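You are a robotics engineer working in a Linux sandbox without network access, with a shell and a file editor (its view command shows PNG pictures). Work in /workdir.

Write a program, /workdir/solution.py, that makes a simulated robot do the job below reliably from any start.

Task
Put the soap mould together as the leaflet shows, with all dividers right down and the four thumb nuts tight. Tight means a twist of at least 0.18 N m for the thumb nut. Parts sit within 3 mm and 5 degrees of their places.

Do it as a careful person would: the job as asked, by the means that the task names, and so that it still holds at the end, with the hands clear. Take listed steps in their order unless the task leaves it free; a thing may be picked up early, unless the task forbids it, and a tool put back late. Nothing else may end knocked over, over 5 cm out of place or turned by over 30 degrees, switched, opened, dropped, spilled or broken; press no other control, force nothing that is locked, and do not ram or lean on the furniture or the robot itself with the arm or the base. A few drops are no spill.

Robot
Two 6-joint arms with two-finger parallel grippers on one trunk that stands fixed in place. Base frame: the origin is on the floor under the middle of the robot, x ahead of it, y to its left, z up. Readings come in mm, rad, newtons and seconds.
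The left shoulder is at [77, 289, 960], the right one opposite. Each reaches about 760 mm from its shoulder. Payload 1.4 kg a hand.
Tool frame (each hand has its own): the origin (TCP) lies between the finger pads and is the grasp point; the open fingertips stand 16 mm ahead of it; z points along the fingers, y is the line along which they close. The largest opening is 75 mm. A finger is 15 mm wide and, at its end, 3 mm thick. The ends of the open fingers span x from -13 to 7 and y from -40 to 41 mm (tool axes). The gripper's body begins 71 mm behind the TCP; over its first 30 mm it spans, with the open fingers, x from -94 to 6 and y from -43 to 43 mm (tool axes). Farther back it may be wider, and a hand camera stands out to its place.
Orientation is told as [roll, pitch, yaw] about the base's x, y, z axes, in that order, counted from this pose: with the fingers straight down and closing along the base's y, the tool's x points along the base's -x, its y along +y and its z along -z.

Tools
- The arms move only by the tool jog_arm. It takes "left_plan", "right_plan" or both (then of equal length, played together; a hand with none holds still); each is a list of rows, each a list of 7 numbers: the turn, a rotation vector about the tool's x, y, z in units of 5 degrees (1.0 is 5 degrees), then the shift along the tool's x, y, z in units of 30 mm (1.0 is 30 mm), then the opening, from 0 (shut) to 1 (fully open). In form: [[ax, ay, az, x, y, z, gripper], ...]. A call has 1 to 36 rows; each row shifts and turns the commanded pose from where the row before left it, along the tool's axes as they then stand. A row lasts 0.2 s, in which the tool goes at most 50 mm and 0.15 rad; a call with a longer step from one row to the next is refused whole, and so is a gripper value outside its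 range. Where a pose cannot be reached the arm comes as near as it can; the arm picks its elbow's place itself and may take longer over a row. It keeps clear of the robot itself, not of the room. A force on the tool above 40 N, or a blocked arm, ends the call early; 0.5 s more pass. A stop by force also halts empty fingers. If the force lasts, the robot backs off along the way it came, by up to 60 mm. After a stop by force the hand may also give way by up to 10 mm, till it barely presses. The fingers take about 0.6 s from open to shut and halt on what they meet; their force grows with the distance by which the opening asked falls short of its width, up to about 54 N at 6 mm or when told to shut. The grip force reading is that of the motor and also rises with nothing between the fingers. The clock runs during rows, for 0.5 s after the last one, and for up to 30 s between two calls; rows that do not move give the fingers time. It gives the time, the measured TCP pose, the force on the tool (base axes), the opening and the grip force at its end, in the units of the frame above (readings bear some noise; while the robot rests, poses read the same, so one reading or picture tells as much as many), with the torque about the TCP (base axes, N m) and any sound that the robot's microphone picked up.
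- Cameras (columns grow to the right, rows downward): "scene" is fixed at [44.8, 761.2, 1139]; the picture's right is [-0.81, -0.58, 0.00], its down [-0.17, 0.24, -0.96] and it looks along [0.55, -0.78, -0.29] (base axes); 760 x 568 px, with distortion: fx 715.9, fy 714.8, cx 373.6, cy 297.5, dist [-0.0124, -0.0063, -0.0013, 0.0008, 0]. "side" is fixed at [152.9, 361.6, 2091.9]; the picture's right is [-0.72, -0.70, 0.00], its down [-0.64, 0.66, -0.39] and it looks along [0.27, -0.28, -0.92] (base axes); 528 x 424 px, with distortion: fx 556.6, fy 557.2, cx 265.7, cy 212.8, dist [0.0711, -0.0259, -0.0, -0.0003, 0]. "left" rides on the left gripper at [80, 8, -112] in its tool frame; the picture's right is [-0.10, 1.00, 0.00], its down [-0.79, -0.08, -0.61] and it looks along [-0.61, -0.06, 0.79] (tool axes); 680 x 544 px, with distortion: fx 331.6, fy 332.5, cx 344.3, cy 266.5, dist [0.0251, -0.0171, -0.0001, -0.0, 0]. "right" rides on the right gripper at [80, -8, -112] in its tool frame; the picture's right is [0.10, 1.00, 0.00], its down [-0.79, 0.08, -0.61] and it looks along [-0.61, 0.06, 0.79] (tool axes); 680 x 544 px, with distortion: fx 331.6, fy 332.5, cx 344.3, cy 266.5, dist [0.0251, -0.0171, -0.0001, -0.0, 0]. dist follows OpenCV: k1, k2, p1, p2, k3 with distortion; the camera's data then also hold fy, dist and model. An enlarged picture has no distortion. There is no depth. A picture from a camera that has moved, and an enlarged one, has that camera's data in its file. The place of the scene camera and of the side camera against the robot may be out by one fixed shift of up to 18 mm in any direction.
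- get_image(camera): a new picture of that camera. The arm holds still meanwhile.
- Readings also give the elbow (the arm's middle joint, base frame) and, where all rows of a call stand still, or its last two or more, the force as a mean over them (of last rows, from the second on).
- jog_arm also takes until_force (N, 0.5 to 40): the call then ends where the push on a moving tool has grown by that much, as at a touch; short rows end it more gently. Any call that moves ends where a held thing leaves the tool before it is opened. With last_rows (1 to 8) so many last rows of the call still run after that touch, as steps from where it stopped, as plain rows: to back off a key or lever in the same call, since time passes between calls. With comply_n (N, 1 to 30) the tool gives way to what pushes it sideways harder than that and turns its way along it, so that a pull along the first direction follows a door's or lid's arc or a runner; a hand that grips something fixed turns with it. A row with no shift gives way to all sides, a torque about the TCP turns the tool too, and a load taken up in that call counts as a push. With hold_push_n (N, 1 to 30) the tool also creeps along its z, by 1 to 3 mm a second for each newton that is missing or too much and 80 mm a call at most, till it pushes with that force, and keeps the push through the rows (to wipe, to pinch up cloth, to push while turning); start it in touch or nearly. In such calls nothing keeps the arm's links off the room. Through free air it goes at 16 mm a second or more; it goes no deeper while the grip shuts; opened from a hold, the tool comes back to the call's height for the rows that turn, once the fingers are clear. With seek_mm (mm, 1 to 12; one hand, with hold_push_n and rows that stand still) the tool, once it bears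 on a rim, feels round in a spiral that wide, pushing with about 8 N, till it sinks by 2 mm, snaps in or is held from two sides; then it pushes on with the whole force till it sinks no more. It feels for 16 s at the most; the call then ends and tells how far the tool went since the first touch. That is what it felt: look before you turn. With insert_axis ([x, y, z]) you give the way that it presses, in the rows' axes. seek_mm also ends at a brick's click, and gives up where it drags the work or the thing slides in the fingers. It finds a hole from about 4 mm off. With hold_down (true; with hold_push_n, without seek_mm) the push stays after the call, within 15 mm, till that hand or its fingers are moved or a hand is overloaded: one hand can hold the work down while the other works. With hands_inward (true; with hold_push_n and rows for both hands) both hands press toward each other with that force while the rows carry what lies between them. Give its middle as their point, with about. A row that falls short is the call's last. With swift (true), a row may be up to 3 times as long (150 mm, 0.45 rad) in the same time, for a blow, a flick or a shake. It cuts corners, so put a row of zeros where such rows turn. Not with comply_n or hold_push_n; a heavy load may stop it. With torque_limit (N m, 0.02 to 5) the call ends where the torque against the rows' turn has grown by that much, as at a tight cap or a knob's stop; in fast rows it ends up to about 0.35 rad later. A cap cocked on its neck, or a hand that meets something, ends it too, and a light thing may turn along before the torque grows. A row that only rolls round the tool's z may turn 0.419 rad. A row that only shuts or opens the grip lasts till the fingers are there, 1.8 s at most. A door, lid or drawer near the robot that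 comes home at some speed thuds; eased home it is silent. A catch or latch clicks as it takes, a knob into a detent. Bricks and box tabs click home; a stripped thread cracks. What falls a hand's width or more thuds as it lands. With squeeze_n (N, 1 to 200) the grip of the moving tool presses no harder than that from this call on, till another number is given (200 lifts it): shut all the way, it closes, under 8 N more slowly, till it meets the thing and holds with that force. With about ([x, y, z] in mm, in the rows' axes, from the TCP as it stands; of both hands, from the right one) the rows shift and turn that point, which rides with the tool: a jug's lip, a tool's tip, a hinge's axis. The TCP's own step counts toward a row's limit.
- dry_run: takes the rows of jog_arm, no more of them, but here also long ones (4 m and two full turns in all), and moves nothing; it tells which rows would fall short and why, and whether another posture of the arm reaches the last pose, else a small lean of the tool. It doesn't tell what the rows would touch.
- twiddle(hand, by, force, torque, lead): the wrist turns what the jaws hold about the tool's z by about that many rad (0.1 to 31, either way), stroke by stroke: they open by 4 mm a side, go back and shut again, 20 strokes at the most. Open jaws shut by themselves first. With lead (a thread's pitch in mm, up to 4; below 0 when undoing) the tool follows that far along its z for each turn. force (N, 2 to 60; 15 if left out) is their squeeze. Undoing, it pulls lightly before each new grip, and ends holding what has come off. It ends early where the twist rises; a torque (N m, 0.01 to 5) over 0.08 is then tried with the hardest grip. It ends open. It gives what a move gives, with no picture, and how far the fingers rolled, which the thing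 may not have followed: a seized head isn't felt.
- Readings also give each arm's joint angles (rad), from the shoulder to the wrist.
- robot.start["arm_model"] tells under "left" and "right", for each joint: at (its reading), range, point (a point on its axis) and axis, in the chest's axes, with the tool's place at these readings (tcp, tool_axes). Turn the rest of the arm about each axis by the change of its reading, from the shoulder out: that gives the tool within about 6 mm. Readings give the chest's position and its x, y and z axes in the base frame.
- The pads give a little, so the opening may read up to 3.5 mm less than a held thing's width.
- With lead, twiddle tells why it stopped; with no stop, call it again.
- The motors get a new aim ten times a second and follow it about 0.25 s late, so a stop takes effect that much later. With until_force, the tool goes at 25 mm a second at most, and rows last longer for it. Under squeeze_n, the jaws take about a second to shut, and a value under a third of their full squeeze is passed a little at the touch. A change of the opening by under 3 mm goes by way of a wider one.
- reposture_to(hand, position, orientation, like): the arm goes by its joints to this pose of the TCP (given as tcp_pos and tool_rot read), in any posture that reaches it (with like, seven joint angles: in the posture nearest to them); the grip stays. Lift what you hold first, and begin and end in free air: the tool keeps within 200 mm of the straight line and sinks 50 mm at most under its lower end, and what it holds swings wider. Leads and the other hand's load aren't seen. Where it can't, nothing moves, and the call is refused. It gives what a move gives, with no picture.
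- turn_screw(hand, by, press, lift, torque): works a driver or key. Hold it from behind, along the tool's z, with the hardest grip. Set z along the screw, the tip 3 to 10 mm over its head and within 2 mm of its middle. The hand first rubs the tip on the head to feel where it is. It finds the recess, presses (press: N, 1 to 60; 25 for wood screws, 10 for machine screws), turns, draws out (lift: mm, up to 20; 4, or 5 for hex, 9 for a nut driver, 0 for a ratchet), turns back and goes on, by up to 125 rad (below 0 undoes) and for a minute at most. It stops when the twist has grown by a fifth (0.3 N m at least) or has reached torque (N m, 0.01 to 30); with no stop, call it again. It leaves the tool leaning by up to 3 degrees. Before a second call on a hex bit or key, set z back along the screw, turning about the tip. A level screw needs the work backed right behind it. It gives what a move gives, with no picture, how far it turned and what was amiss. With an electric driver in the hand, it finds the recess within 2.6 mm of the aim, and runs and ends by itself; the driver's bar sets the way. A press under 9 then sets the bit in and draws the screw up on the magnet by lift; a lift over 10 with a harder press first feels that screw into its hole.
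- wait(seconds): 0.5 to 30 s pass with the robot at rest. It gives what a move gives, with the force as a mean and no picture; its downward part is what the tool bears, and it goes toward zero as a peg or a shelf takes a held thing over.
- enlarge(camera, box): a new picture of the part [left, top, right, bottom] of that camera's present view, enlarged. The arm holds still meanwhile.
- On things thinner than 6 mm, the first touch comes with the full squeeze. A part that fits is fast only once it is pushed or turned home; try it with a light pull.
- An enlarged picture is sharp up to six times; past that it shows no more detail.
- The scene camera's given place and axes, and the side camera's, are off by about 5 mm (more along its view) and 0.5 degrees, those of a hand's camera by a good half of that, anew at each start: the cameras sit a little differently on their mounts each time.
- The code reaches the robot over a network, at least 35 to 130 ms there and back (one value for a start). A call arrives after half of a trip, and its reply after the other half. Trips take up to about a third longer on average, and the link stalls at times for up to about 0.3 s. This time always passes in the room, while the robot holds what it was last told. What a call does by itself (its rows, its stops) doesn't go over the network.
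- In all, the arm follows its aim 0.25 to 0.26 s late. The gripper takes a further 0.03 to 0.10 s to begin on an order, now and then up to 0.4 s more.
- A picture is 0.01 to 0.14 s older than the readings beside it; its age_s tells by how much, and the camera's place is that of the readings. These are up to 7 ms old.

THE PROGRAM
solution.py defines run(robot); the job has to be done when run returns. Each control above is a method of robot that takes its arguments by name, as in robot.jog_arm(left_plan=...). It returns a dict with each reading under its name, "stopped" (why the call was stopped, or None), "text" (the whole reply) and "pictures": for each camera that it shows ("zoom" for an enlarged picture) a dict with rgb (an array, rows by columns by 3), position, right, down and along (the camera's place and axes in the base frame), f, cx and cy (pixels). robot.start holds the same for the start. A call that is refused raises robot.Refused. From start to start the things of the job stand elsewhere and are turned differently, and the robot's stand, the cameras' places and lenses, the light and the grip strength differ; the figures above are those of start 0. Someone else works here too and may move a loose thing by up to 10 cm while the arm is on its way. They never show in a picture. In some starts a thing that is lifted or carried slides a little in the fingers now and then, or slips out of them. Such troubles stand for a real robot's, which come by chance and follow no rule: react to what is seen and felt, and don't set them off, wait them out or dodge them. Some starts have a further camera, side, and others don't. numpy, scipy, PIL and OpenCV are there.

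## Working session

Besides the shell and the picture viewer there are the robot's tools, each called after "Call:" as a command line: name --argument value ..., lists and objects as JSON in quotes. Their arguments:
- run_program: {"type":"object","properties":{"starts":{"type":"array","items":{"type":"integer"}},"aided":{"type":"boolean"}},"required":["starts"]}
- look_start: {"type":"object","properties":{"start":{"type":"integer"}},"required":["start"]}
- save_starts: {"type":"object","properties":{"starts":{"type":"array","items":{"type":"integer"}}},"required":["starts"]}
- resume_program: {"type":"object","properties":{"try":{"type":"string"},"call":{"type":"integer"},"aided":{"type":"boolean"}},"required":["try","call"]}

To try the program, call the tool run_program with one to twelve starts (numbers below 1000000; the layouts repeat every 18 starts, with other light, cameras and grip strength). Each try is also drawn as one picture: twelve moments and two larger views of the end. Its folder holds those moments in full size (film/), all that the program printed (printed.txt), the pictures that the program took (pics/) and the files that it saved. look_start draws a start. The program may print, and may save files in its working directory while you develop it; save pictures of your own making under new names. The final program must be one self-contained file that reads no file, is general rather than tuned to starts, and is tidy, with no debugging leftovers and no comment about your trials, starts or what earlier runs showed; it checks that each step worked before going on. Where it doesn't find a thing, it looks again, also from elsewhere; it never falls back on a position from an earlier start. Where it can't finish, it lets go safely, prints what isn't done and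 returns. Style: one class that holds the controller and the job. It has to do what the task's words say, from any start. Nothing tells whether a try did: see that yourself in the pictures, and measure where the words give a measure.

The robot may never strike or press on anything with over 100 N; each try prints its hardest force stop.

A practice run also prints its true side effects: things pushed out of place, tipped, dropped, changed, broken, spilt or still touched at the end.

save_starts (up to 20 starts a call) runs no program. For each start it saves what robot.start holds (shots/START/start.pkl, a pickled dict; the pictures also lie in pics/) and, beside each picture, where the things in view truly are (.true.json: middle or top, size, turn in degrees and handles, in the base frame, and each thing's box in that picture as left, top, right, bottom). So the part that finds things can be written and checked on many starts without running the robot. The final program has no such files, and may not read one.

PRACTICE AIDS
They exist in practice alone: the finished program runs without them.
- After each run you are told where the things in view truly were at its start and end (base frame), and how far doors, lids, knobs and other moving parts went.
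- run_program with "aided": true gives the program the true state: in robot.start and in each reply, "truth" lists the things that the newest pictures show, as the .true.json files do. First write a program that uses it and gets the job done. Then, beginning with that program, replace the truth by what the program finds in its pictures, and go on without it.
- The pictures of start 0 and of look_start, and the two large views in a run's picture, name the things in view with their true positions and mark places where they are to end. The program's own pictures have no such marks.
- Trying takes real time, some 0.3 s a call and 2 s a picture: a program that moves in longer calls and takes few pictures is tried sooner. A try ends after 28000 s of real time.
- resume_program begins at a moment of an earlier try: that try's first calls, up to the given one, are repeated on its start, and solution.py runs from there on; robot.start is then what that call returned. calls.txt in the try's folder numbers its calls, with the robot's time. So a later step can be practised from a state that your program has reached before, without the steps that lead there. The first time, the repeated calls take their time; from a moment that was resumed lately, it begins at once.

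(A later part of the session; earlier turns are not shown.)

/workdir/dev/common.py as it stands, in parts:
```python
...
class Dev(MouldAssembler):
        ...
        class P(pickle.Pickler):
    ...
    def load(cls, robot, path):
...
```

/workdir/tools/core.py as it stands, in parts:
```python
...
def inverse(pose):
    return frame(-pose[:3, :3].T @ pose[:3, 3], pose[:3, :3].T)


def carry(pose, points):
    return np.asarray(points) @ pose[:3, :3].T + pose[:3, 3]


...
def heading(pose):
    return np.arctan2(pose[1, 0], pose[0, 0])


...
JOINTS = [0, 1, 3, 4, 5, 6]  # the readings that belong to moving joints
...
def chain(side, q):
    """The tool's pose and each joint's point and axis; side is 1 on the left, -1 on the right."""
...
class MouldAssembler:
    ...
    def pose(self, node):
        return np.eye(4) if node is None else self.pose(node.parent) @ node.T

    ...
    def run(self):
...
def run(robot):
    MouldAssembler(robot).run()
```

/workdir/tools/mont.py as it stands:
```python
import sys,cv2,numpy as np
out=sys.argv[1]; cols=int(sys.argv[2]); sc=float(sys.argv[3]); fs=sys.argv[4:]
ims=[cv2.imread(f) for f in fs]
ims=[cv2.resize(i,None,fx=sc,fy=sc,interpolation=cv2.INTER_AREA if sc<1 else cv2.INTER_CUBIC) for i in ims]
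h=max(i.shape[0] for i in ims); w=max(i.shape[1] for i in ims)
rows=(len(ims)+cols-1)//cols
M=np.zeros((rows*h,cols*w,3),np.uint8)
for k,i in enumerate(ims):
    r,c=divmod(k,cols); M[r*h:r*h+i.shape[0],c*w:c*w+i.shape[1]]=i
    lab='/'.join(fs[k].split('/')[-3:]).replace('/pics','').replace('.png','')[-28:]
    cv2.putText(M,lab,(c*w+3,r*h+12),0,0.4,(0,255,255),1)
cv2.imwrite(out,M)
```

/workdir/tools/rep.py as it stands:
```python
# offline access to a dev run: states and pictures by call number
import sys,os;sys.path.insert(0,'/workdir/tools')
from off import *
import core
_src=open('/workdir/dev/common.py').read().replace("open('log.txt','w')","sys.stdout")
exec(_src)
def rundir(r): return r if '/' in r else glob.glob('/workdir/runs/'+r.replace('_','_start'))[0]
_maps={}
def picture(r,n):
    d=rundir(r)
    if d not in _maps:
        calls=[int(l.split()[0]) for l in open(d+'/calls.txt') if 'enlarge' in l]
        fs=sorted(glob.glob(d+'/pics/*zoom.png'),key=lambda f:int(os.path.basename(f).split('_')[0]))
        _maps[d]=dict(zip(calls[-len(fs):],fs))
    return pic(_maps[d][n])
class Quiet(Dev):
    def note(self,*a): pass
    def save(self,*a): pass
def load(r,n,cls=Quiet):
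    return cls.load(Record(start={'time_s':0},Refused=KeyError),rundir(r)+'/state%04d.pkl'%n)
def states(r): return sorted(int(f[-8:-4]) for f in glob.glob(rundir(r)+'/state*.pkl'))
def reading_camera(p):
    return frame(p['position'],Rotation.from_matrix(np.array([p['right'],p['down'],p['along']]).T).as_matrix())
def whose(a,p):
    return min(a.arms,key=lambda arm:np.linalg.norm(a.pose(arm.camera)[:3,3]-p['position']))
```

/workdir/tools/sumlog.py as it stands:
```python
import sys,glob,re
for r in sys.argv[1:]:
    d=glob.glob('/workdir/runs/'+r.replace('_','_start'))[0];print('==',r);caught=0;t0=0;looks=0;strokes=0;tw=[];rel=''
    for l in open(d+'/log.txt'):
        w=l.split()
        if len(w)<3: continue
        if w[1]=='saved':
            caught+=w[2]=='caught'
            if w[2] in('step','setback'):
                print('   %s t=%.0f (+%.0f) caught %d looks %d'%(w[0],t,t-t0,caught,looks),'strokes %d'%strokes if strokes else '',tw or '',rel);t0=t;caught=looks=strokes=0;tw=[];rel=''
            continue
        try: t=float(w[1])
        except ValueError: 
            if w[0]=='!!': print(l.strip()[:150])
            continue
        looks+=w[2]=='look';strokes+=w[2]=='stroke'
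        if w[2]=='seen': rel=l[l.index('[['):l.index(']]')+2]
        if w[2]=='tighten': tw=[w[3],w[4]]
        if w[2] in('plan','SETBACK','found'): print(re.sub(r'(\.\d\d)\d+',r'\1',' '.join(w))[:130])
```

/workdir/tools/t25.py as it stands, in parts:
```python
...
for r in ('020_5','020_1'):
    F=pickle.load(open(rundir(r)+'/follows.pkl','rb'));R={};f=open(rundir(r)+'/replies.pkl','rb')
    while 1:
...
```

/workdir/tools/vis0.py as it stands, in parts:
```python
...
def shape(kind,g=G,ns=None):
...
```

```bash
cd /workdir; cat > tools/reps.py <<'EOF'
import glob,pickle
def replies(r):
    d=glob.glob('/workdir/runs/'+r.replace('_','_start'))[0];reps={}
    with open(d+'/replies.pkl','rb') as f:
        while True:
            try: x=pickle.load(f);reps[x[0]]=x
            except EOFError: break
    return reps
EOF
cd tools; python3 - <<'EOF'
from reps import *
import numpy as np,collections,re
np.set_printoptions(suppress=True,precision=2,linewidth=200)
R=replies('021_31')
print(R[276][3]['text'][:900])
for n in (273,274,275,276,277,278): print(n,R[n][3]['right_joint angles'],R[n][3]['time_s'],len(R[n][2]['right_plan']))
print(np.array(R[276][2]['right_plan']))
c=collections.Counter()
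for s in (18,21,24,26,27,28,29,30,31,32,33,35):
    for n,(_,k,a,r) in replies('021_%d'%s).items():
        for l in r['text'].split('\n'):
            if not re.match(r'(time_s|left_|right_|chest)',l): c[k+': '+re.sub(r'-?\d+(\.\d+)?','#',l)[:150]]+=1
for k,v in c.most_common(40): print(v,k)
EOF
```

```text
time_s: 664.1
left_tcp_pos: [293.9, 326.7, 998.6]
left_tool_rot: [-0.008, -0.175, -0.002]
left_force: [-0.3, 0.1, 0.5]
left_wrist_torque: [0.08, -0.02, 0.0]
left_gripper_width: 19.0
left_grasp_force: 0.0
left_joint angles: [-0.113, -0.129, 0.0, 1.857, 1.243, 1.541, -0.113]
left_elbow: [46.1, 297.8, 1221.9]
right_tcp_pos: [551.8, -77.5, 831.4]
right_tool_rot: [0.046, -0.54, -0.846]
right_force: [-11.9, -7.9, -0.7]
right_wrist_torque: [-0.04, 0.15, 0.1]
right_gripper_width: 25.1
right_grasp_force: 13.9
right_joint angles: [0.508, 1.1, 0.0, 0.754, 1.11, 2.084, 1.295]
right_elbow: [283.2, -176.3, 1080.1]
right joints allow a turn about the tool's z of: [0.698, -0.349]
chest position: [-0.0, 0.1, 960.1]
chest axes: [[1.0, 0.0, 0.0], [0.0, 1.0, 0.0], [0.0, 0.0, 1.0]]
273 [0.319, 1.094, 0.0, 0.77, 1.101, 1.051, -1.41] 652.8 9
274 [0.513, 1.107, 0.0, 0.738, 1.126, 2.07, 1.295] 656.5 12
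275 [0.326, 1.107, 0.0, 0.747, 1.115, 1.037, -1.408] 660.4 11
276 [0.508, 1.1, 0.0, 0.754, 1.11, 2.084, 1.295] 664.1 12
277 [0.323, 1.103, 0.0, 0.756, 1.108, 1.035, -1.412] 667.5 11
278 [0.51, 1.115, 0.0, 0.723, 1.134, 2.084, 1.299] 671.2 12
[[ 0.    0.    0.    0.    0.    0.    0.  ]
 [ 1.19  0.15  1.16 -0.17 -0.21 -0.67  0.  ]
 [ 1.03  0.02  1.8  -0.2   0.12  0.08  0.  ]
 [ 1.89  0.06  3.31 -0.02  0.07 -0.04  0.  ]
 [ 1.88  0.07  3.31 -0.02  0.08 -0.03  0.  ]
 [ 1.87  0.08  3.32 -0.    0.09 -0.01  0.  ]
 [ 1.93  0.58  3.26  0.43  0.11  0.46  0.  ]
 [ 1.89  0.1   3.29  0.04  0.08  0.02  0.  ]
 [ 1.91  0.11  3.28  0.07  0.06  0.04  0.  ]
 [ 1.12  0.06  1.91  0.04  0.02  0.03  0.  ]
 [ 0.64  0.03  1.09  0.03  0.    0.02  0.  ]
 [ 0.    0.    0.    0.    0.    0.    0.  ]]
1826 jog_arm: right joints allow a turn about the tool's z of: [#, #]
1524 jog_arm: left joints allow a turn about the tool's z of: [#, #]
1325 enlarge: # times; it has an f, cx and cy of its own
112 jog_arm: stops so far: #, the hardest at # N
100 jog_arm: stops so far: #
20 jog_arm: the right forearm leant on something, up to # N
17 reposture_to: stops so far: #, the hardest at # N
13 reposture_to: stops so far: #
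7 jog_arm: right hand out of reach, approached as far as the arm can: row # (row #: joint # at its end (# is at the shoulder); short by # mm and # rad)
6 jog_arm: stopped in row # (right hand): the held thing left the tool; the commanded pose is now the measured one
6 jog_arm: right hand out of reach, approached as far as the arm can: row # (row #: the arm can't take that pose from this posture; short by # mm and # rad)
5 jog_arm: stopped in row # (right hand): the arm was blocked; the commanded pose is now the measured one
3 jog_arm: left hand out of reach, approached as far as the arm can: row # (row #: the arm would meet the robot's body; short by # mm and # rad)
3 reposture_to: the right forearm leant on something, up to # N
3 jog_arm: stopped in row # (right hand): the arm was blocked (forearm on something outside); the commanded pose is now the measured one
2 jog_arm: stopped in row # (left hand): the held thing left the tool; the commanded pose is now the measured one
1 jog_arm: stopped in row # (right hand): the force on the tool passed its limit at # N (the readings are from after the stop); the commanded pose is now the mea
1 jog_arm: stopped in row # (left hand): the arm was blocked (arm near the robot's body); the commanded pose is now the measured one
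1 jog_arm: right hand out of reach, approached as far as the arm can: row # (row #: joint #, # at its end (# is at the shoulder); short by # mm and # rad)
1 jog_arm: right hand out of reach, approached as far as the arm can: row # (row #: the arm would meet the other arm; short by # mm and # rad)
1 jog_arm: stopped in row # (left hand): the force on the tool passed its limit at # N (the readings are from after the stop); the commanded pose is now the meas
1 jog_arm: heard: thud
```

```bash
cd /workdir/tools; python3 - <<'EOF'
from reps import *
import numpy as np,collections,re
for s in (18,21,24,26,27,28,29,30,31,32,33,35):
    for n,(_,k,a,r) in replies('021_%d'%s).items():
        for l in r['text'].split('\n'):
            if 'out of reach' in l:
                h=l.split()[0];print(s,n,'swift' in a,len(a.get(h+'_plan',[])),l[l.index('can: ')+5:][:120],r[h+'_joint angles'])
R=replies('021_31');print([k for k in R[276][3]])
EOF
python3 ctx.py 021_33 232 254 r | cut -c1-140
```

```text
24 295 False 26 row 1 (row 1: the arm would meet the robot's body; short by 12.0 mm and 0.017 rad) [0.326, -0.813, 0.0, 2.693, 0.419, 1.541, 0.005]
30 80 False 36 row 21 (row 21: the arm would meet the robot's body; short by 13.0 mm and 0.0 rad) [-0.278, -0.738, 0.0, 2.208, 1.443, 1.553, -0.274]
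30 85 False 36 row 20 (row 20: the arm would meet the robot's body; short by 8.0 mm and 0.0 rad) [-0.293, -0.794, 0.0, 2.241, 1.456, 1.55, -0.288]
31 238 True 11 row 1 (row 1: the arm can't take that pose from this posture; short by 0.0 mm and 0.052 rad) [0.515, 1.089, 0.0, 0.731, 1.072, 2.08, 1.318]
31 239 True 12 row 3 (row 3: joint 4 at its end (1 is at the shoulder); short by 3.0 mm and 0.087 rad) [0.513, 1.243, 0.0, 0.358, 1.398, 2.084, 1.536]
31 240 True 11 row 1 (row 1: the arm can't take that pose from this posture; short by 0.0 mm and 0.157 rad) [0.515, 1.222, 0.0, 0.382, 1.335, 2.087, 1.541]
31 241 True 12 row 4 (row 4: joint 4 at its end (1 is at the shoulder); short by 4.0 mm and 0.297 rad) [0.489, 1.138, 0.0, 0.456, 1.395, 2.053, 1.883]
31 244 True 11 row 1 (row 1: the arm can't take that pose from this posture; short by 0.0 mm and 0.07 rad) [0.473, 1.143, 0.0, 0.56, 1.4, 2.035, 1.894]
31 245 True 12 row 3 (row 3: joint 4 at its end (1 is at the shoulder); short by 5.0 mm and 0.209 rad) [0.473, 1.091, 0.0, 0.581, 1.438, 2.018, 1.993]
31 251 True 11 row 1 (row 1: the arm can't take that pose from this posture; short by 0.0 mm and 0.052 rad) [0.513, 1.089, 0.0, 0.728, 1.077, 2.08, 1.318]
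31 252 True 12 row 3 (row 3: joint 4 at its end (1 is at the shoulder); short by 2.0 mm and 0.07 rad) [0.513, 1.253, 0.0, 0.344, 1.403, 2.091, 1.559]
31 253 True 11 row 1 (row 1: the arm can't take that pose from this posture; short by 0.0 mm and 0.122 rad) [0.515, 1.246, 0.0, 0.365, 1.353, 2.094, 1.569]
31 254 True 12 row 3 (row 3: joint 4 at its end (1 is at the shoulder); short by 3.0 mm and 0.07 rad) [0.501, 1.182, 0.0, 0.438, 1.363, 2.077, 1.799]
31 257 True 11 row 1 (row 1: the arm can't take that pose from this posture; short by 0.0 mm and 0.122 rad) [0.478, 1.148, 0.0, 0.483, 1.391, 2.054, 1.799]
31 258 True 12 row 3 (row 3: joint 4, 6 at its end (1 is at the shoulder); short by 1.0 mm and 0.07 rad) [0.475, 1.079, 0.0, 0.604, 1.443, 1.998, 2.033]
31 259 True 11 row 1 (row 1: joint 6 at its end (1 is at the shoulder); short by 0.0 mm and 0.052 rad) [0.475, 1.07, 0.0, 0.602, 1.429, 1.997, 2.039]
31 260 True 12 row 2 (row 2: joint 6 at its end (1 is at the shoulder); short by 26.0 mm and 0.087 rad) [0.473, 1.077, 0.0, 0.614, 1.44, 1.995, 2.04]
32 191 False 7 row 3 (row 3: the arm would meet the other arm; short by 6.0 mm and 0.0 rad) [0.82, 0.764, 0.0, 1.319, 0.813, 1.674, 0.763]
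['stopped', 'text', 'time_s', 'left_tcp_pos', 'left_tool_rot', 'left_force', 'left_wrist_torque', 'left_gripper_width', 'left_grasp_force', 'left_joint angles', 'left_elbow', 'right_tcp_pos', 'right_tool_rot', 'right_force', 'right_wrist_torque', 'right_gripper_width', 'right_grasp_force', 'right_joint angles', 'right_elbow', "right joints allow a turn about the tool's z of", 'chest position', 'chest axes']
232 570 r 7 op0  -> [ 526 -159  818] w 25.0 g 50.7 F [ 0  0 -5] 
233 574 r 14 op0  -> [545 -41 880] w 25.0 g 51.3 F [-8 -5 -1] 
      234 look right nu 0.91/21 ba 0.81/39
      234 seen [[1.4, 0.3, 41.9], [1.4, 0.4, 41.6]] [-0.31 0.45 0.37 -0. -0.01 0. ]
235 577 r 12 op0  -> [545 -42 858] w 25.0 g 50.6 F [0 0 4] 
      235 lowered [18.5 18.5] [0. 0. 0.] [[-0.2, -0.3, 18.5], [-0.2, -0.3, 18.4]]
      236 look right nu 0.91/21 ba 0.72/37 SHAKEN base table right
      236 seen [[-0.1, -0.2, 20.2], [-0.1, -0.2, 20.1]] [-0.34 0.5 0.38 -0. -0.01 0. ]
237 581 r 15 op0  -> [545 -42 844] w 25.0 g 51.5 F [1 0 6] 
      237 lowered [2.5 2.5] [-0.01 0.03 0.05] [[-1.0, -0.8, 6.0], [-1.0, -0.8, 6.1]]
238 582 r 2 op37  -> [545 -42 844] w 36.9 g 0.0 F [-1  0 -1] 
239 585 r 8 op37  -> [578 -37 864] w 37.2 g 1.3 F [-12  -3   3] 
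240 589 r 12 op0 8 -> [565 -21 844] w 25.7 g 10.0 F [-10  -8   0] 
      240 stroke 25.7 0.13 [-8.25 16.64 3.57]
241 592 r 11 op37  -> [587 -30 878] w 36.4 g 0.0 F [-12  -4   4] 
242 597 r 12 op0 8 -> [577 -12 859] w 0.0 g 25.1 F [-9 -7  1] 
      242 stroke 0.0 0.15 [-17.77 30.25 16.71]
243 600 r 11 op37  -> [587 -29 866] w 36.4 g 0.1 F [-12  -2   0] 
244 605 r 12 op0 8 -> [563 -24 841] w 0.0 g 35.2 F [-10  -9   0] 
      244 stroke 0.0 0.1 [-4.89 13.85 1.77]
245 608 r 11 op37  -> [574 -36 852] w 36.7 g 0.1 F [-12  -3   0] 
246 614 r 12 op0 8 -> [552 -34 836] w 0.0 g 3.3 F [-11 -10   0] 
      246 stroke 0.0 0.11 [ 4.43 2.48 -0.88]
247 617 r 11 op37  -> [566 -40 846] w 36.9 g 0.1 F [-13  -4   0] 
248 622 r 12 op0 8 -> [551 -34 836] w 0.5 g 0.1 F [-12 -11  -1] 
      248 stroke 0.5 0.06 [ 5.21 1.53 -0.67]
249 624 r 11 op37  -> [568 -40 847] w 37.2 g 0.1 F [-14  -3   1] 
250 630 r 12 op0 8 -> [547 -37 829] w 0.0 g 39.3 F [-13 -10  -1] 
      250 stroke 0.0 0.07 [ 7.52 -2.86 -7.03]
251 633 r 10 op37  -> [561 -35 857] w 36.9 g 0.1 F [1 2 3] 
252 reposture_to
      253 look right ba 0.06/67 en 0.32/51 en 0.04/70 si 0.20/97 sh 0.14/32 sh 0.15/22 nu 0.04/34 SHAKEN base nut table right
      253 nut 3.57 (0.03, 34) [464.43 62.91] -1.55
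      253 SETBACK the nut is not on its stud
254 636 r 8 op37  -> [557 -36 896] w 36.9 g 0.0 F [ 0  0 -5] 
```

```bash
cd /workdir/tools; python3 - <<'EOF'
from reps import *
import numpy as np,collections,re,pickle
from core import *
np.set_printoptions(suppress=True,precision=2,linewidth=200)
def show(run,a,b,h='right'):
    R=replies(run);F={f['n']:f for f in pickle.load(open('../runs/'+run.replace('_','_start')+'/follows.pkl','rb'))}
    side=1 if h=='left' else -1
    for n in range(a,b+1):
        if n in F and F[n]['side']==side:
            f=F[n];print(n,'path end',f['path'][-1],'aim-q',((f['aim']-f['q'])*1e3).round(),'path-q',((f['path'][-1]-f['q'])*1e3).round(),'q2 range %.2f %.2f'%(f['path'][:,2].min(),f['path'][:,2].max()),R[n][3]['time_s'])
    return R
R=show('021_33',235,244)
print(np.array(R[239][2]['right_plan']));print(R[238][3]['right_joint angles'],R[239][3]['right_joint angles'])
show('021_31',232,242)
EOF
```

```text
235 path end [0.48 0.75 1.38 0.37 1.55 0.05] aim-q [ -7.  28.  12. -15. -20.  -3.] path-q [ 1.  0.  2. -0. -5. -1.] q2 range 1.34 1.38 577.1
237 path end [0.48 0.77 1.41 0.31 1.55 0.05] aim-q [ -7.  37.  14. -22. -18.  -2.] path-q [ 0.  8.  2. -7.  1. -1.] q2 range 1.38 1.41 581.2
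239 path end [ 0.39  1.15  0.64  1.14  1.05 -1.32] aim-q [ -7.  83. -48. 133.  -8. -23.] path-q [  0.  50. -22. 111.  11. -10.] q2 range 0.64 1.36 584.9
240 path end [0.57 1.15 0.64 1.14 2.08 1.42] aim-q [ -1.  61. -44. 124.  19.  12.] path-q [ -5.  18. -25.  92.  -1.   1.] q2 range 0.64 1.36 589.3
241 path end [ 0.39  1.15  0.64  1.14  1.05 -1.32] aim-q [ -7.  90. -28. 160.   1. -12.] path-q [ -0.  57.  -2. 138.  19.   1.] q2 range 0.64 1.35 592.4
242 path end [0.57 1.14 0.64 1.14 2.08 1.42] aim-q [ -3.  64. -22. 165.  19.  -0.] path-q [ -6.  21.  -2. 130.  -1. -12.] q2 range 0.64 1.36 597.2
243 path end [ 0.39  1.15  0.64  1.14  1.05 -1.32] aim-q [-11.  73. -35. 175.  -9. -12.] path-q [ -4.  40.  -9. 153.  10.   1.] q2 range 0.64 1.35 600.4
244 path end [0.57 1.14 0.64 1.14 2.08 1.42] aim-q [  3.  42. -23.  95.  21.  10.] path-q [-1. -1. -3. 61.  2. -1.] q2 range 0.64 1.36 605.3
[[ 0.    0.    0.    0.    0.    0.    0.49]
 [-0.69  0.49 -1.26  0.21 -0.1   0.34  0.49]
 [-1.08  0.05 -1.91  0.02 -0.06  0.    0.49]
 [-1.94  0.09 -3.39  0.05 -0.09  0.03  0.49]
 [-1.96  0.1  -3.36  0.08 -0.07  0.06  0.49]
 [-1.1   0.05 -1.87  0.06 -0.02  0.05  0.49]
 [-0.66  0.03 -1.11  0.04 -0.    0.03  0.49]
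 [ 0.    0.    0.    0.    0.    0.    0.49]]
[0.48, 0.764, 0.0, 1.407, 0.319, 1.552, 0.056] [0.386, 1.103, 0.0, 0.658, 1.03, 1.035, -1.307]
234 path end [ 0.32  1.09  0.77  1.11  1.05 -1.42] aim-q [-13.  44. -11.  61.  22. -21.] path-q [-6. 14. 14. 48. 33. -9.] q2 range 0.77 1.36 555.5
235 path end [0.51 1.11 0.74 1.14 2.08 1.32] aim-q [  3.  53. -23.  41.   5.  22.] path-q [-3. 23.  1. 28. -6.  9.] q2 range 0.74 1.41 560.2
236 path end [ 0.33  1.09  0.77  1.11  1.05 -1.42] aim-q [ -4.  47. -11. -60.  11. -40.] path-q [  3.  17.  13. -73.  23. -28.] q2 range 0.77 1.40 563.2
237 path end [0.51 1.1  0.75 1.13 2.08 1.32] aim-q [  3.  40. -10.  30.  11.  25.] path-q [-3. 10. 14. 17. -1. 11.] q2 range 0.75 1.42 568.1
238 path end [ 0.33  1.09  0.77  1.11  1.05 -1.42] aim-q [ -196.    35.    13.    49. -1039. -2747.] path-q [ -188.     5.    37.    36. -1028. -2736.] q2 range 0.77 1.40 569.7
239 path end [0.52 1.1  0.75 1.13 2.08 1.32] aim-q [  11. -108.  363. -255.   11. -201.] path-q [   5. -138.  388. -268.   -1. -214.] q2 range 0.75 1.42 572.7
240 path end [ 0.33  1.09  0.77  1.11  1.05 -1.42] aim-q [ -197.   -97.   364.  -212. -1046. -2970.] path-q [ -190.  -127.   389.  -225. -1035. -2959.] q2 range 0.77 1.41 575.0
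241 path end [0.52 1.1  0.75 1.13 2.08 1.32] aim-q [  34.   -5.  267. -253.   40. -548.] path-q [  28.  -35.  292. -266.   29. -562.] q2 range 0.75 1.42 578.4
242 path end [ 0.32  1.09  0.77  1.11  1.05 -1.42] aim-q [  17.  478. -741.  679.  -92. -614.] path-q [  24.  448. -716.  666.  -81. -602.] q2 range 0.77 1.41 581.4
```

```bash
cd /workdir/tools; python3 - <<'EOF'
from rep import *
from reps import *
for s,ns in ((24,(341,343,345)),(28,(49,53,54,57,69,77,80,81)),(30,(74,77))):
    run='021_%d'%s;R=replies(run);a=load(run,states(run)[2]);B=inverse(a.pose(a.board))
    F={f['n']:f for f in pickle.load(open(rundir(run)+'/follows.pkl','rb'))}
    print(s,'board',a.pose(a.board)[:2,3],np.degrees(heading(a.pose(a.board))))
    for n in ns:
        r=R[n][3];q=np.array(r['right_joint angles'])[JOINTS];T,P,A=chain(-1,q)
        print(' ',n,R[n][1],[l for l in r['text'].split('\n') if 'leant' in l][0][-10:],'q',q,'| board axes: elbow',carry(B,P[2]).round(),'wrist',carry(B,P[3]).round(),'hand',carry(B,P[4]).round(),'tcp',carry(B,T[:3,3]).round())
        if n in F:
            best=max(F[n]['path'],key=lambda q:carry(B,chain(-1,q)[1][2:5])[:,0].max());P=chain(-1,best)[1];print('        path max',carry(B,P[2:5]).round().tolist())
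EOF
```

```text
24 board [447.84  77.96] -89.93402177505732
  341 jog_arm  up to 5 N q [-0.27  0.63  1.76  0.26  1.59  0.07] | board axes: elbow [ 425. -219.  427.] wrist [481. -16. 287.] hand [490.  18. 222.] tcp [501.  55.  54.]
        path max [[425.0, -218.0, 426.0], [482.0, -16.0, 288.0], [492.0, 19.0, 223.0]]
  343 jog_arm  up to 8 N q [-0.27  0.77  1.71  0.15  1.62  0.08] | board axes: elbow [ 432. -192.  403.] wrist [484.  -2. 246.] hand [494.  33. 182.] tcp [510.  73.  15.]
        path max [[432.0, -192.0, 404.0], [485.0, -2.0, 247.0], [495.0, 33.0, 182.0]]
  345 jog_arm up to 10 N q [-0.26  0.69  1.69  0.28  1.62  0.08] | board axes: elbow [ 426. -208.  418.] wrist [481.  -2. 283.] hand [490.  31. 217.] tcp [505.  67.  50.]
        path max [[431.0, -193.0, 405.0], [484.0, -2.0, 249.0], [493.0, 33.0, 184.0]]
28 board [449.59  79.22] -89.44503612402532
  49 jog_arm up to 12 N q [-0.43  0.1   2.55 -0.23  1.09  0.02] | board axes: elbow [ 395. -351.  476.] wrist [ 466. -199.  288.] hand [ 487. -155.  232.] tcp [443. -64.  92.]
  53 jog_arm up to 29 N q [-0.45  0.23  2.59 -0.68  1.04 -0.01] | board axes: elbow [ 411. -322.  471.] wrist [ 470. -201.  257.] hand [ 497. -146.  217.] tcp [464. -22. 102.]
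        path max [[420.0, -310.0, 467.0], [479.0, -202.0, 247.0], [504.0, -157.0, 193.0]]
  54 reposture_to up to 24 N q [-0.44  0.23  2.59 -0.69  1.04 -0.01] | board axes: elbow [ 410. -322.  471.] wrist [ 468. -201.  257.] hand [ 495. -145.  218.] tcp [463. -19. 105.]
  57 jog_arm up to 29 N q [-0.39  0.39  2.52 -0.71  1.1   0.02] | board axes: elbow [ 423. -283.  458.] wrist [ 467. -178.  233.] hand [ 491. -123.  189.] tcp [458.  -7.  67.]
  69 jog_arm  up to 8 N q [-0.43  0.17  2.52 -0.41  1.09  0.01] | board axes: elbow [ 402. -335.  474.] wrist [ 471. -189.  280.] hand [ 494. -138.  232.] tcp [459. -30. 103.]
  77 jog_arm up to 30 N q [-0.39  0.38  2.51 -0.71  1.1   0.01] | board axes: elbow [ 422. -285.  459.] wrist [ 468. -176.  236.] hand [ 492. -120.  193.] tcp [460.  -2.  72.]
  80 jog_arm  up to 6 N q [-0.39  0.17  2.45 -0.44  1.1   0.01] | board axes: elbow [ 400. -335.  474.] wrist [ 468. -173.  293.] hand [ 491. -117.  251.] tcp [459.   2. 131.]
        path max [[400.0, -336.0, 474.0], [468.0, -175.0, 293.0], [492.0, -119.0, 251.0]]
  81 jog_arm up to 18 N q [-0.41  0.21  2.49 -0.47  1.09  0.  ] | board axes: elbow [ 406. -326.  472.] wrist [ 471. -181.  276.] hand [ 495. -128.  230.] tcp [462. -15. 105.]
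30 board [452.08 -27.88] -90.01350792917692
  74 jog_arm up to 36 N q [-0.78  0.21  2.3   0.73  1.55  1.47] | board axes: elbow [ 325. -339.  472.] wrist [ 460. -201.  309.] hand [ 455. -206.  236.] tcp [ 406. -188.   72.]
  77 jog_arm  up to 7 N q [-0.77  0.08  2.18  0.99  1.55  1.48] | board axes: elbow [ 300. -363.  477.] wrist [ 459. -200.  369.] hand [ 454. -205.  295.] tcp [ 405. -187.  131.]
        path max [[324.0, -339.0, 472.0], [460.0, -201.0, 311.0], [454.0, -206.0, 237.0]]
```

View /workdir/runs/021_start28/film.png

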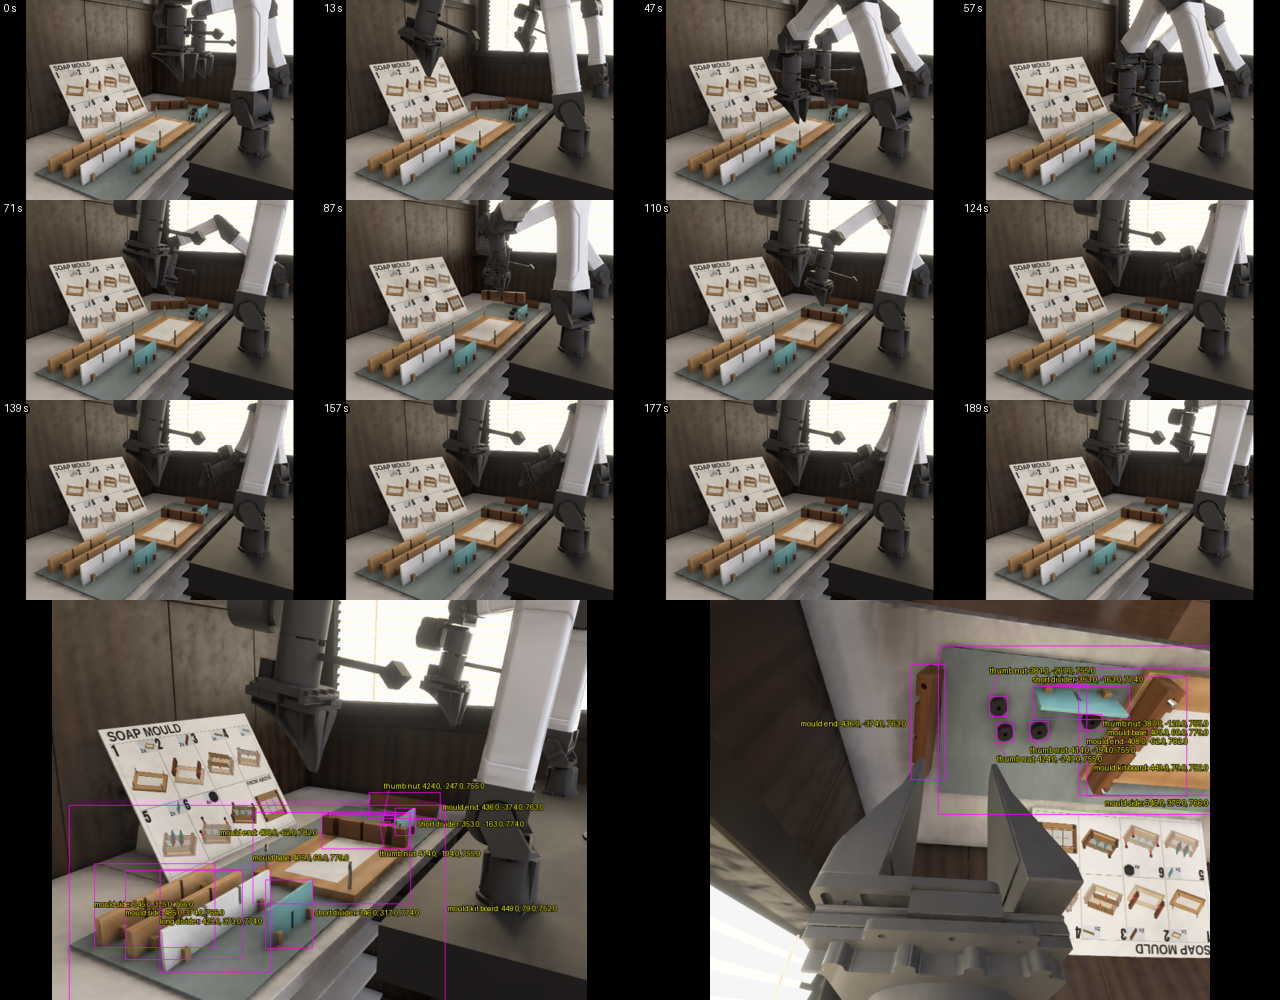

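```bash
cd /workdir/tools; python3 - <<'EOF'
from rep import *
from reps import *
for run in ['021_%d'%s for s in (18,21,24,26,27,28,29,30,31,32,33,35)]:
    R=replies(run);a=load(run,states(run)[1]);B=inverse(a.pose(a.board));rows=[]
    for n,(_,k,args,r) in R.items():
        if k!='jog_arm': continue
        q=np.array(r['right_joint angles'])[JOINTS];T,P,A=chain(-1,q)
        rows.append((carry(B,P[3])[0],n,'leant' in r['text'],carry(B,P[2]).round(),carry(B,P[3]).round(),carry(B,P[4]).round(),carry(B,T[:3,3]).round(),q[0]))
    free=sorted([x for x in rows if not x[2]],key=lambda x:-x[0])
    print(run,a.pose(a.board)[:2,3].round(),*free[0][1:])
EOF
ls ../runs/021_start28/film | head -20; cd ..; python3 - <<'EOF'
import cv2,glob
a=cv2.imread('start0/pics/000_side.png');b=cv2.imread('start0/pics/000_scene.png')
a=cv2.resize(a,None,fx=568/424,fy=568/424)
import numpy as np
cv2.imwrite('v/m.jpg',np.hstack([a,b]))
EOF
```

```text
021_18 [553.  27.] 162 False [ 337. -454.  477.] [ 421. -216.  490.] [ 419. -222.  416.] [ 385. -270.  254.] -0.33
021_21 [543.  54.] 423 False [ 367. -440.  476.] [ 449. -202.  490.] [ 447. -207.  417.] [ 413. -255.  255.] -0.326
021_24 [448.  77.] 344 False [ 431. -192.  403.] [483.  -2. 246.] [492.  33. 182.] [508.  73.  15.] -0.267
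021_26 [502.  84.] 71 False [ 440. -207.  348.] [499.  26. 271.] [502.  38. 198.] [493.  26.  27.] -0.236
021_27 [468.  83.] 13 False [ 396. -367.  476.] [ 478. -128.  491.] [ 476. -134.  417.] [ 442. -181.  255.] -0.326
021_28 [449.  79.] 13 False [ 391. -349.  476.] [ 474. -111.  490.] [ 472. -117.  416.] [ 437. -165.  255.] -0.325
021_29 [505. -11.] 55 False [ 351. -187.  339.] [398.  53. 280.] [399.  58. 206.] [356.  64.  39.] -0.225
021_30 [452. -28.] 73 False [ 332. -305.  463.] [ 439. -152.  293.] [ 437. -154.  220.] [ 398. -126.   54.] -0.606
021_31 [548.   6.] 434 False [ 316. -445.  476.] [ 400. -207.  488.] [ 398. -213.  414.] [ 364. -261.  252.] -0.326
021_32 [449.  86.] 76 False [ 404. -342.  477.] [ 483. -103.  488.] [ 481. -109.  415.] [ 448. -157.  253.] -0.326
021_33 [534.  83.] 13 False [ 399. -429.  476.] [ 479. -190.  489.] [ 477. -196.  415.] [ 443. -244.  253.] -0.328
021_35 [506.  88.] 451 False [ 397. -409.  476.] [ 484. -172.  490.] [ 482. -177.  417.] [ 448. -223.  255.] -0.335
00_0s.png
01_13s.png
02_47s.png
03_57s.png
04_71s.png
05_87s.png
06_110s.png
07_124s.png
08_139s.png
09_157s.png
10_177s.png
11_189s.png
```

View /workdir/v/m.jpg

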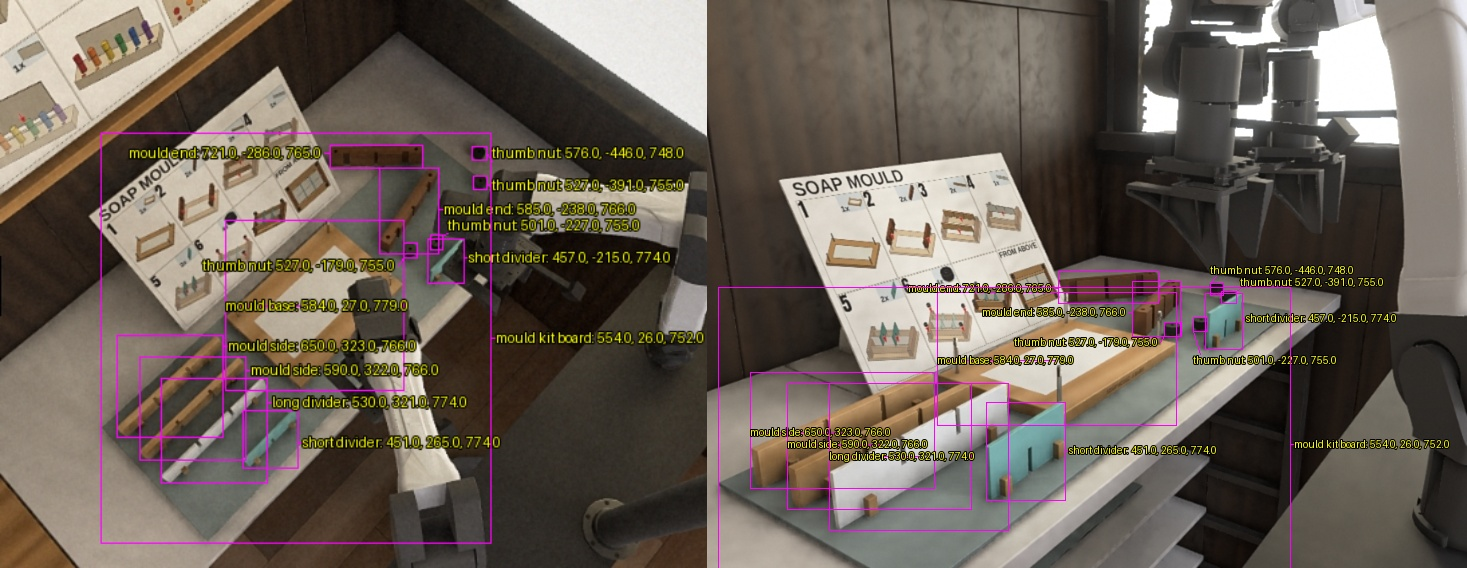

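```bash
cd /workdir; ls shots/0 shots/0/pics; python3 - <<'EOF'
import cv2,pickle,numpy as np
ims=[]
for s in (10,12):
    S=pickle.load(open('shots/%d/start.pkl'%s,'rb'))
    print(s,list(S['pictures']))
    for k in ('scene','right'):
        im=S['pictures'][k]['rgb'][:,:,::-1];im=np.clip(255*(im/255.)**0.6,0,255).astype(np.uint8)
        ims.append(cv2.resize(im,(int(im.shape[1]*540/im.shape[0]),540)))
w=min(ims[0].shape[1]+ims[1].shape[1],ims[2].shape[1]+ims[3].shape[1])
cv2.imwrite('v/m.jpg',np.vstack([np.hstack(ims[:2])[:,:w],np.hstack(ims[2:])[:,:w]]))
EOF
```

```text
shots/0:
pics
start.pkl

shots/0/pics:
000_left.json
000_left.png
000_left.true.json
000_right.json
000_right.png
000_right.true.json
000_scene.json
000_scene.png
000_scene.true.json
000_side.json
000_side.png
000_side.true.json
10 ['scene', 'right', 'left', 'side']
12 ['scene', 'right', 'left', 'side']
```

View /workdir/v/m.jpg

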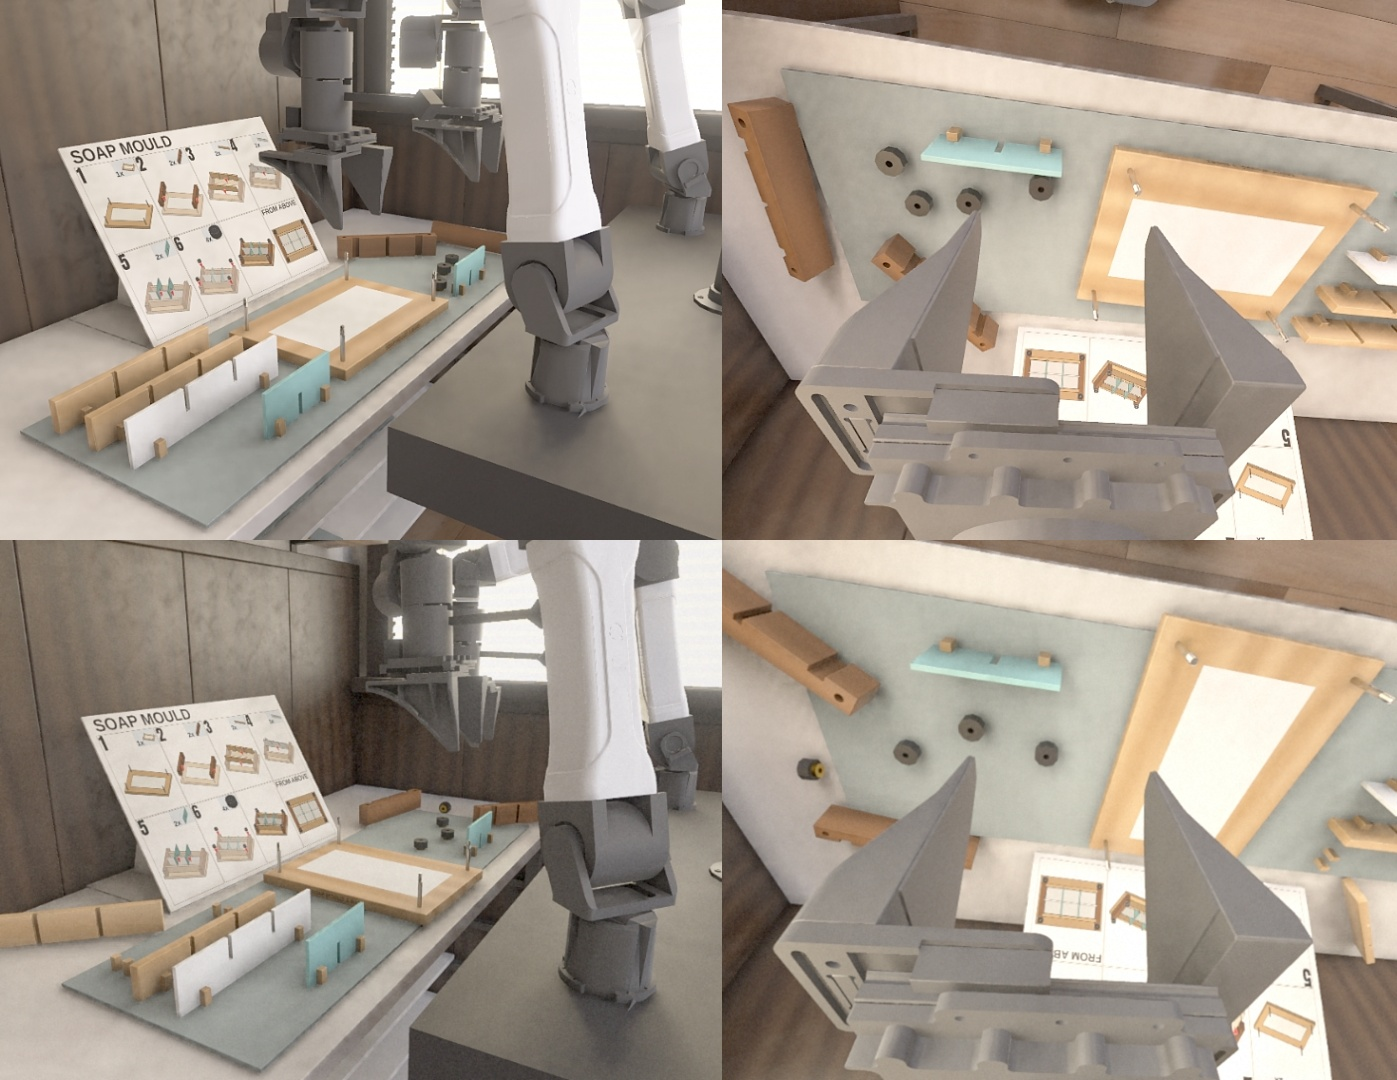

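```bash
cd /workdir; python3 tools/sumlog.py 021_18 | head -24; python3 tools/ctx.py 021_18 80 98 | cut -c1-150
```

```text
== 021_18
12 16.0 found short divider 0.92
12 16.0 found short divider 0.9
12 16.0 found long divider 0.8
12 16.0 found side 0.85
12 16.0 found side 0.78
12 16.0 found end 0.92
12 16.0 found end 0.9
12 16.0 found nut 0.88
12 16.0 found nut 0.91
12 16.0 found nut 0.92
12 16.0 found nut 0.87
   12 t=16 (+16) caught 0 looks 6   
   25 t=63 (+47) caught 0 looks 4   
25 62.7 plan end right True 0.7 -0.10 [0. 0. 7.] 0.20
   31 t=80 (+17) caught 0 looks 1   
   45 t=109 (+29) caught 0 looks 5   [[0.9, -1.1, 0.4], [0.9, -1.2, -0.3]]
45 109.0 plan end right False 3.7 -0.10 [-36. 0. 7.] 0.83
   51 t=126 (+18) caught 0 looks 1   
   56 t=140 (+14) caught 0 looks 1   
56 140.0 plan end left True 0.3 0.0 [0. 0. 7.] -0.20
   62 t=158 (+18) caught 0 looks 1   
   76 t=188 (+29) caught 0 looks 5   [[-1.0, -1.0, -0.3], [-1.0, -1.3, 0.7]]
76 187.9 plan side left True 4.5 -0.20 [56. 0. 7.] -0.20
80 203 l 11 op33  -> [590 379 783] w 32.8 g 0.0 F [-15  -4   2] 
81 204 l 2 op0 5 -> [590 380 784] w 19.7 g 0.0 F [ 1  0 -1] 
82 205 l 2 op0 5 -> [589 380 784] w 15.3 g 8.1 F [6 2 0] 
83 206 l 2 op0 5 -> [589 380 784] w 15.3 g 8.5 F [5 1 0] 
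      83 gripped 15.3 [-2.76 -0.43 -3.55 0. -0.01 -0.01]
84 210 l 14 op0  -> [586 371 812] w 13.9 g 5.5 F [10  4 -3] 
85 213 l 14 op0  -> [588 418 816] w 13.6 g 4.5 F [-14  -8   0] 
86 215 l 7 op0  -> [575 408 847] w 13.6 g 3.5 F [16  4 -2] 
87 217 l 2 op0 200 -> [576 408 847] w 11.6 g 53.9 F [-6 -1 -1] 
88 221 l 17 op0  -> [570 191 889] w 11.3 g 52.9 F [-8 22 14] 
89 reposture_to
90 224 l 7 op0  -> [571 190 890] w 11.3 g 52.6 F [-7 22 14] 
91 228 r 19 op0  -> [482 -35 963] w 0.0 g 36.6 F [-8 -6 -3] 
      93 look left si 0.64/62 ba 0.11/77 en 0.09/164 SHAKEN base table left right
      93 look right si 0.25/124 ba 0.21/226 en 0.01/34 en 0.07/203 SHAKEN base table left right
      93 seen [[113.3, -29.0, 102.6], [120.5, -64.5, 58.2]] [-0. 0. -0. -0. -0. -0.]
      93 SETBACK the base is not where it was
94 235 r 19 op0  -> [ 299 -330  998] w 0.0 g 36.9 F [5 0 3] 
95 241 l 36 op0  -> [488 218 916] w 0.0 g 41.4 F [ 0  1 -1] stopped in row 25 (left hand): the held thing left the tool;
96 reposture_to
97 reposture_to
      97 SETBACK the arm was stopped: stopped in row 25 (left hand): the held thing left the tool; the commanded pose is now the measured one
98 247 l 17 op0  -> [ 335  126 1040] w 0.0 g 41.8 F [ 7 -3  5] 
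98 247 r 17 op0  -> [ 330 -131 1040] w 0.0 g 37.3 F [-5 -5 -6] 
```

```bash
cd /workdir; ls runs/021_start18/o008* runs/021_start18/o009*; python3 tools/mont.py v/m.jpg 3 0.62 $(ls runs/021_start18/o008[5-9]* runs/021_start18/o009[0-4]*) runs/021_start18/film/0[5-7]*
```

```text
runs/021_start18/o0093_l.jpg
runs/021_start18/o0093_r.jpgls: cannot access 'runs/021_start18/o008*': No such file or directory
ls: cannot access 'runs/021_start18/o008[5-9]*': No such file or directory
```

View /workdir/v/m.jpg

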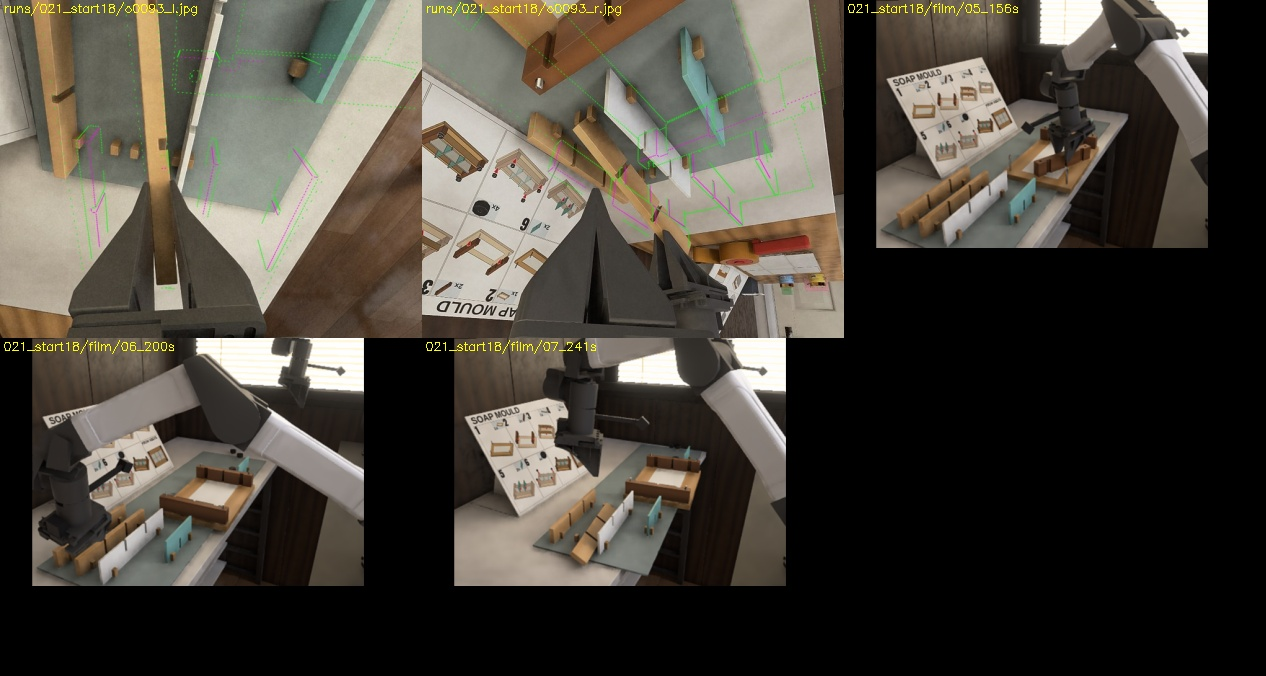

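```bash
cd /workdir; python3 tools/sumlog.py 021_27 | sed -n 13,44p;  python3 tools/ctx.py 021_27 44 58 | cut -c1-150
```

```text
   12 t=16 (+16) caught 0 looks 6   
   25 t=63 (+47) caught 0 looks 4   
   37 t=83 (+21) caught 0 looks 8   
37 83.4 plan end right True 0.3 0.0 [0. 0. 7.] 0.0
   43 t=104 (+21) caught 0 looks 1   
56 131.5 SETBACK the end sticks
   57 t=134 (+30) caught 0 looks 6   [[0.3, -0.3, 38.9], [0.5, -0.1, 45.7]]
61 138.3 SETBACK the end has turned in the fingers
   61 t=138 (+4) caught 0 looks 2   [[-3.2, 1.7, 68.0], [-1.3, 0.8, 94.2]]
68 155.7 found end 0.75
68 155.7 SETBACK the end is not where it was
   69 t=161 (+22) caught 0 looks 2   
81 179.5 found side 0.51
   81 t=180 (+19) caught 0 looks 8   
93 204.3 found end 0.94
   93 t=204 (+25) caught 0 looks 8   
93 204.3 plan end right True 0.3 0.0 [0. 0. 7.] 0.20
   99 t=225 (+20) caught 0 looks 1   
   120 t=261 (+36) caught 1 looks 9   [[-1.2, -0.7, 0.1], [-1.2, -1.5, 0.6]]
120 261.1 plan end right True 1.3 0.0 [0. 0. 7.] -0.83
   126 t=276 (+15) caught 0 looks 1   
   141 t=306 (+30) caught 0 looks 5   [[-0.1, -0.8, 0.9], [-0.1, -1.4, 0.3]]
141 306.5 plan side left True 1.6 0.0 [0. 0. 7.] -0.20
   147 t=324 (+17) caught 0 looks 1   
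190 392.0 SETBACK the side does not go in
   191 t=395 (+71) caught 7 looks 18   [[-0.4, -0.1, 32.8], [-0.2, -1.3, 39.7]]
233 452.3 SETBACK the side does not go in
   234 t=455 (+60) caught 7 looks 18   [[2.5, 0.3, 30.1], [2.7, 3.2, 39.1]]
276 523.8 SETBACK the side does not go in
   277 t=528 (+72) caught 7 looks 18   [[2.6, 2.1, 21.8], [3.2, 0.9, 38.9]]
284 545.4 found side 0.73
284 545.4 SETBACK the side is not where it was
44 109 r 21 op0  -> [413 -80 883] w 21.5 g 52.0 F [-7 -5 -2] 
45 114 l 19 op0  -> [360  24 938] w 0.0 g 13.9 F [2 1 3] 
      47 look right en 0.50/81 ba 0.93/290
      47 look left en 0.27/162 ba 0.98/224
      47 seen [[6.6, -4.5, 78.0], [6.7, -3.9, 84.5]] [ 0. 0. -0. 0. -0. 0.]
48 118 r 11 op0  -> [407 -77 866] w 21.5 g 51.2 F [1 0 2] 
      48 lowered [58.5 67.5] [0. 0. 0.] [[0.5, -1.3, 60.2], [0.7, -0.6, 68.1]]
      50 look right en 0.48/77 ba 0.91/268
      50 look left en 0.28/162 ba 0.97/225
      50 seen [[0.3, -2.1, 60.4], [0.5, -1.5, 68.2]] [ 0. 0. -0. 0. -0. 0.]
51 123 r 14 op0  -> [407 -75 849] w 21.5 g 51.7 F [0 0 2] 
      51 lowered [43.5 52.5] [-0.01 0.03 0.05] [[-0.4, 0.6, 43.4], [-0.2, 0.6, 52.0]]
52 126 r 9 op0  -> [407 -76 847] w 21.5 g 51.9 F [3 0 6] 
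      52 lowered [35.5 43.5] [-0.15 0.24 0.17] [[0.3, -0.4, 41.8], [0.5, -0.4, 49.4]]
53 128 r 5 op0  -> [408 -76 844] w 21.5 g 51.8 F [3 1 7] 
      53 pressed [[1.1, -0.5, 39.0], [1.2, -0.5, 45.6]]
      55 look right en 0.46/78 ba 0.95/231
      55 look left en 0.35/162 ba 0.99/212
      55 seen [[0.3, -0.3, 38.9], [0.5, -0.1, 45.7]] [ 0. 0. -0. 0. -0. 0.]
56 132 r 9 op0  -> [410 -75 827] w 21.6 g 52.0 F [3 0 7] 
      56 lowered [16 16] [0. 0. 0.] [[4.2, 0.3, 27.0], [4.3, 0.2, 23.7]]
      56 SETBACK the end sticks
57 134 r 10 op0  -> [410 -76 882] w 21.5 g 52.4 F [ 0 -1 -5] 
58 136 r 6 op0  -> [408 -77 882] w 21.5 g 51.9 F [-11  -5  -3] 
```

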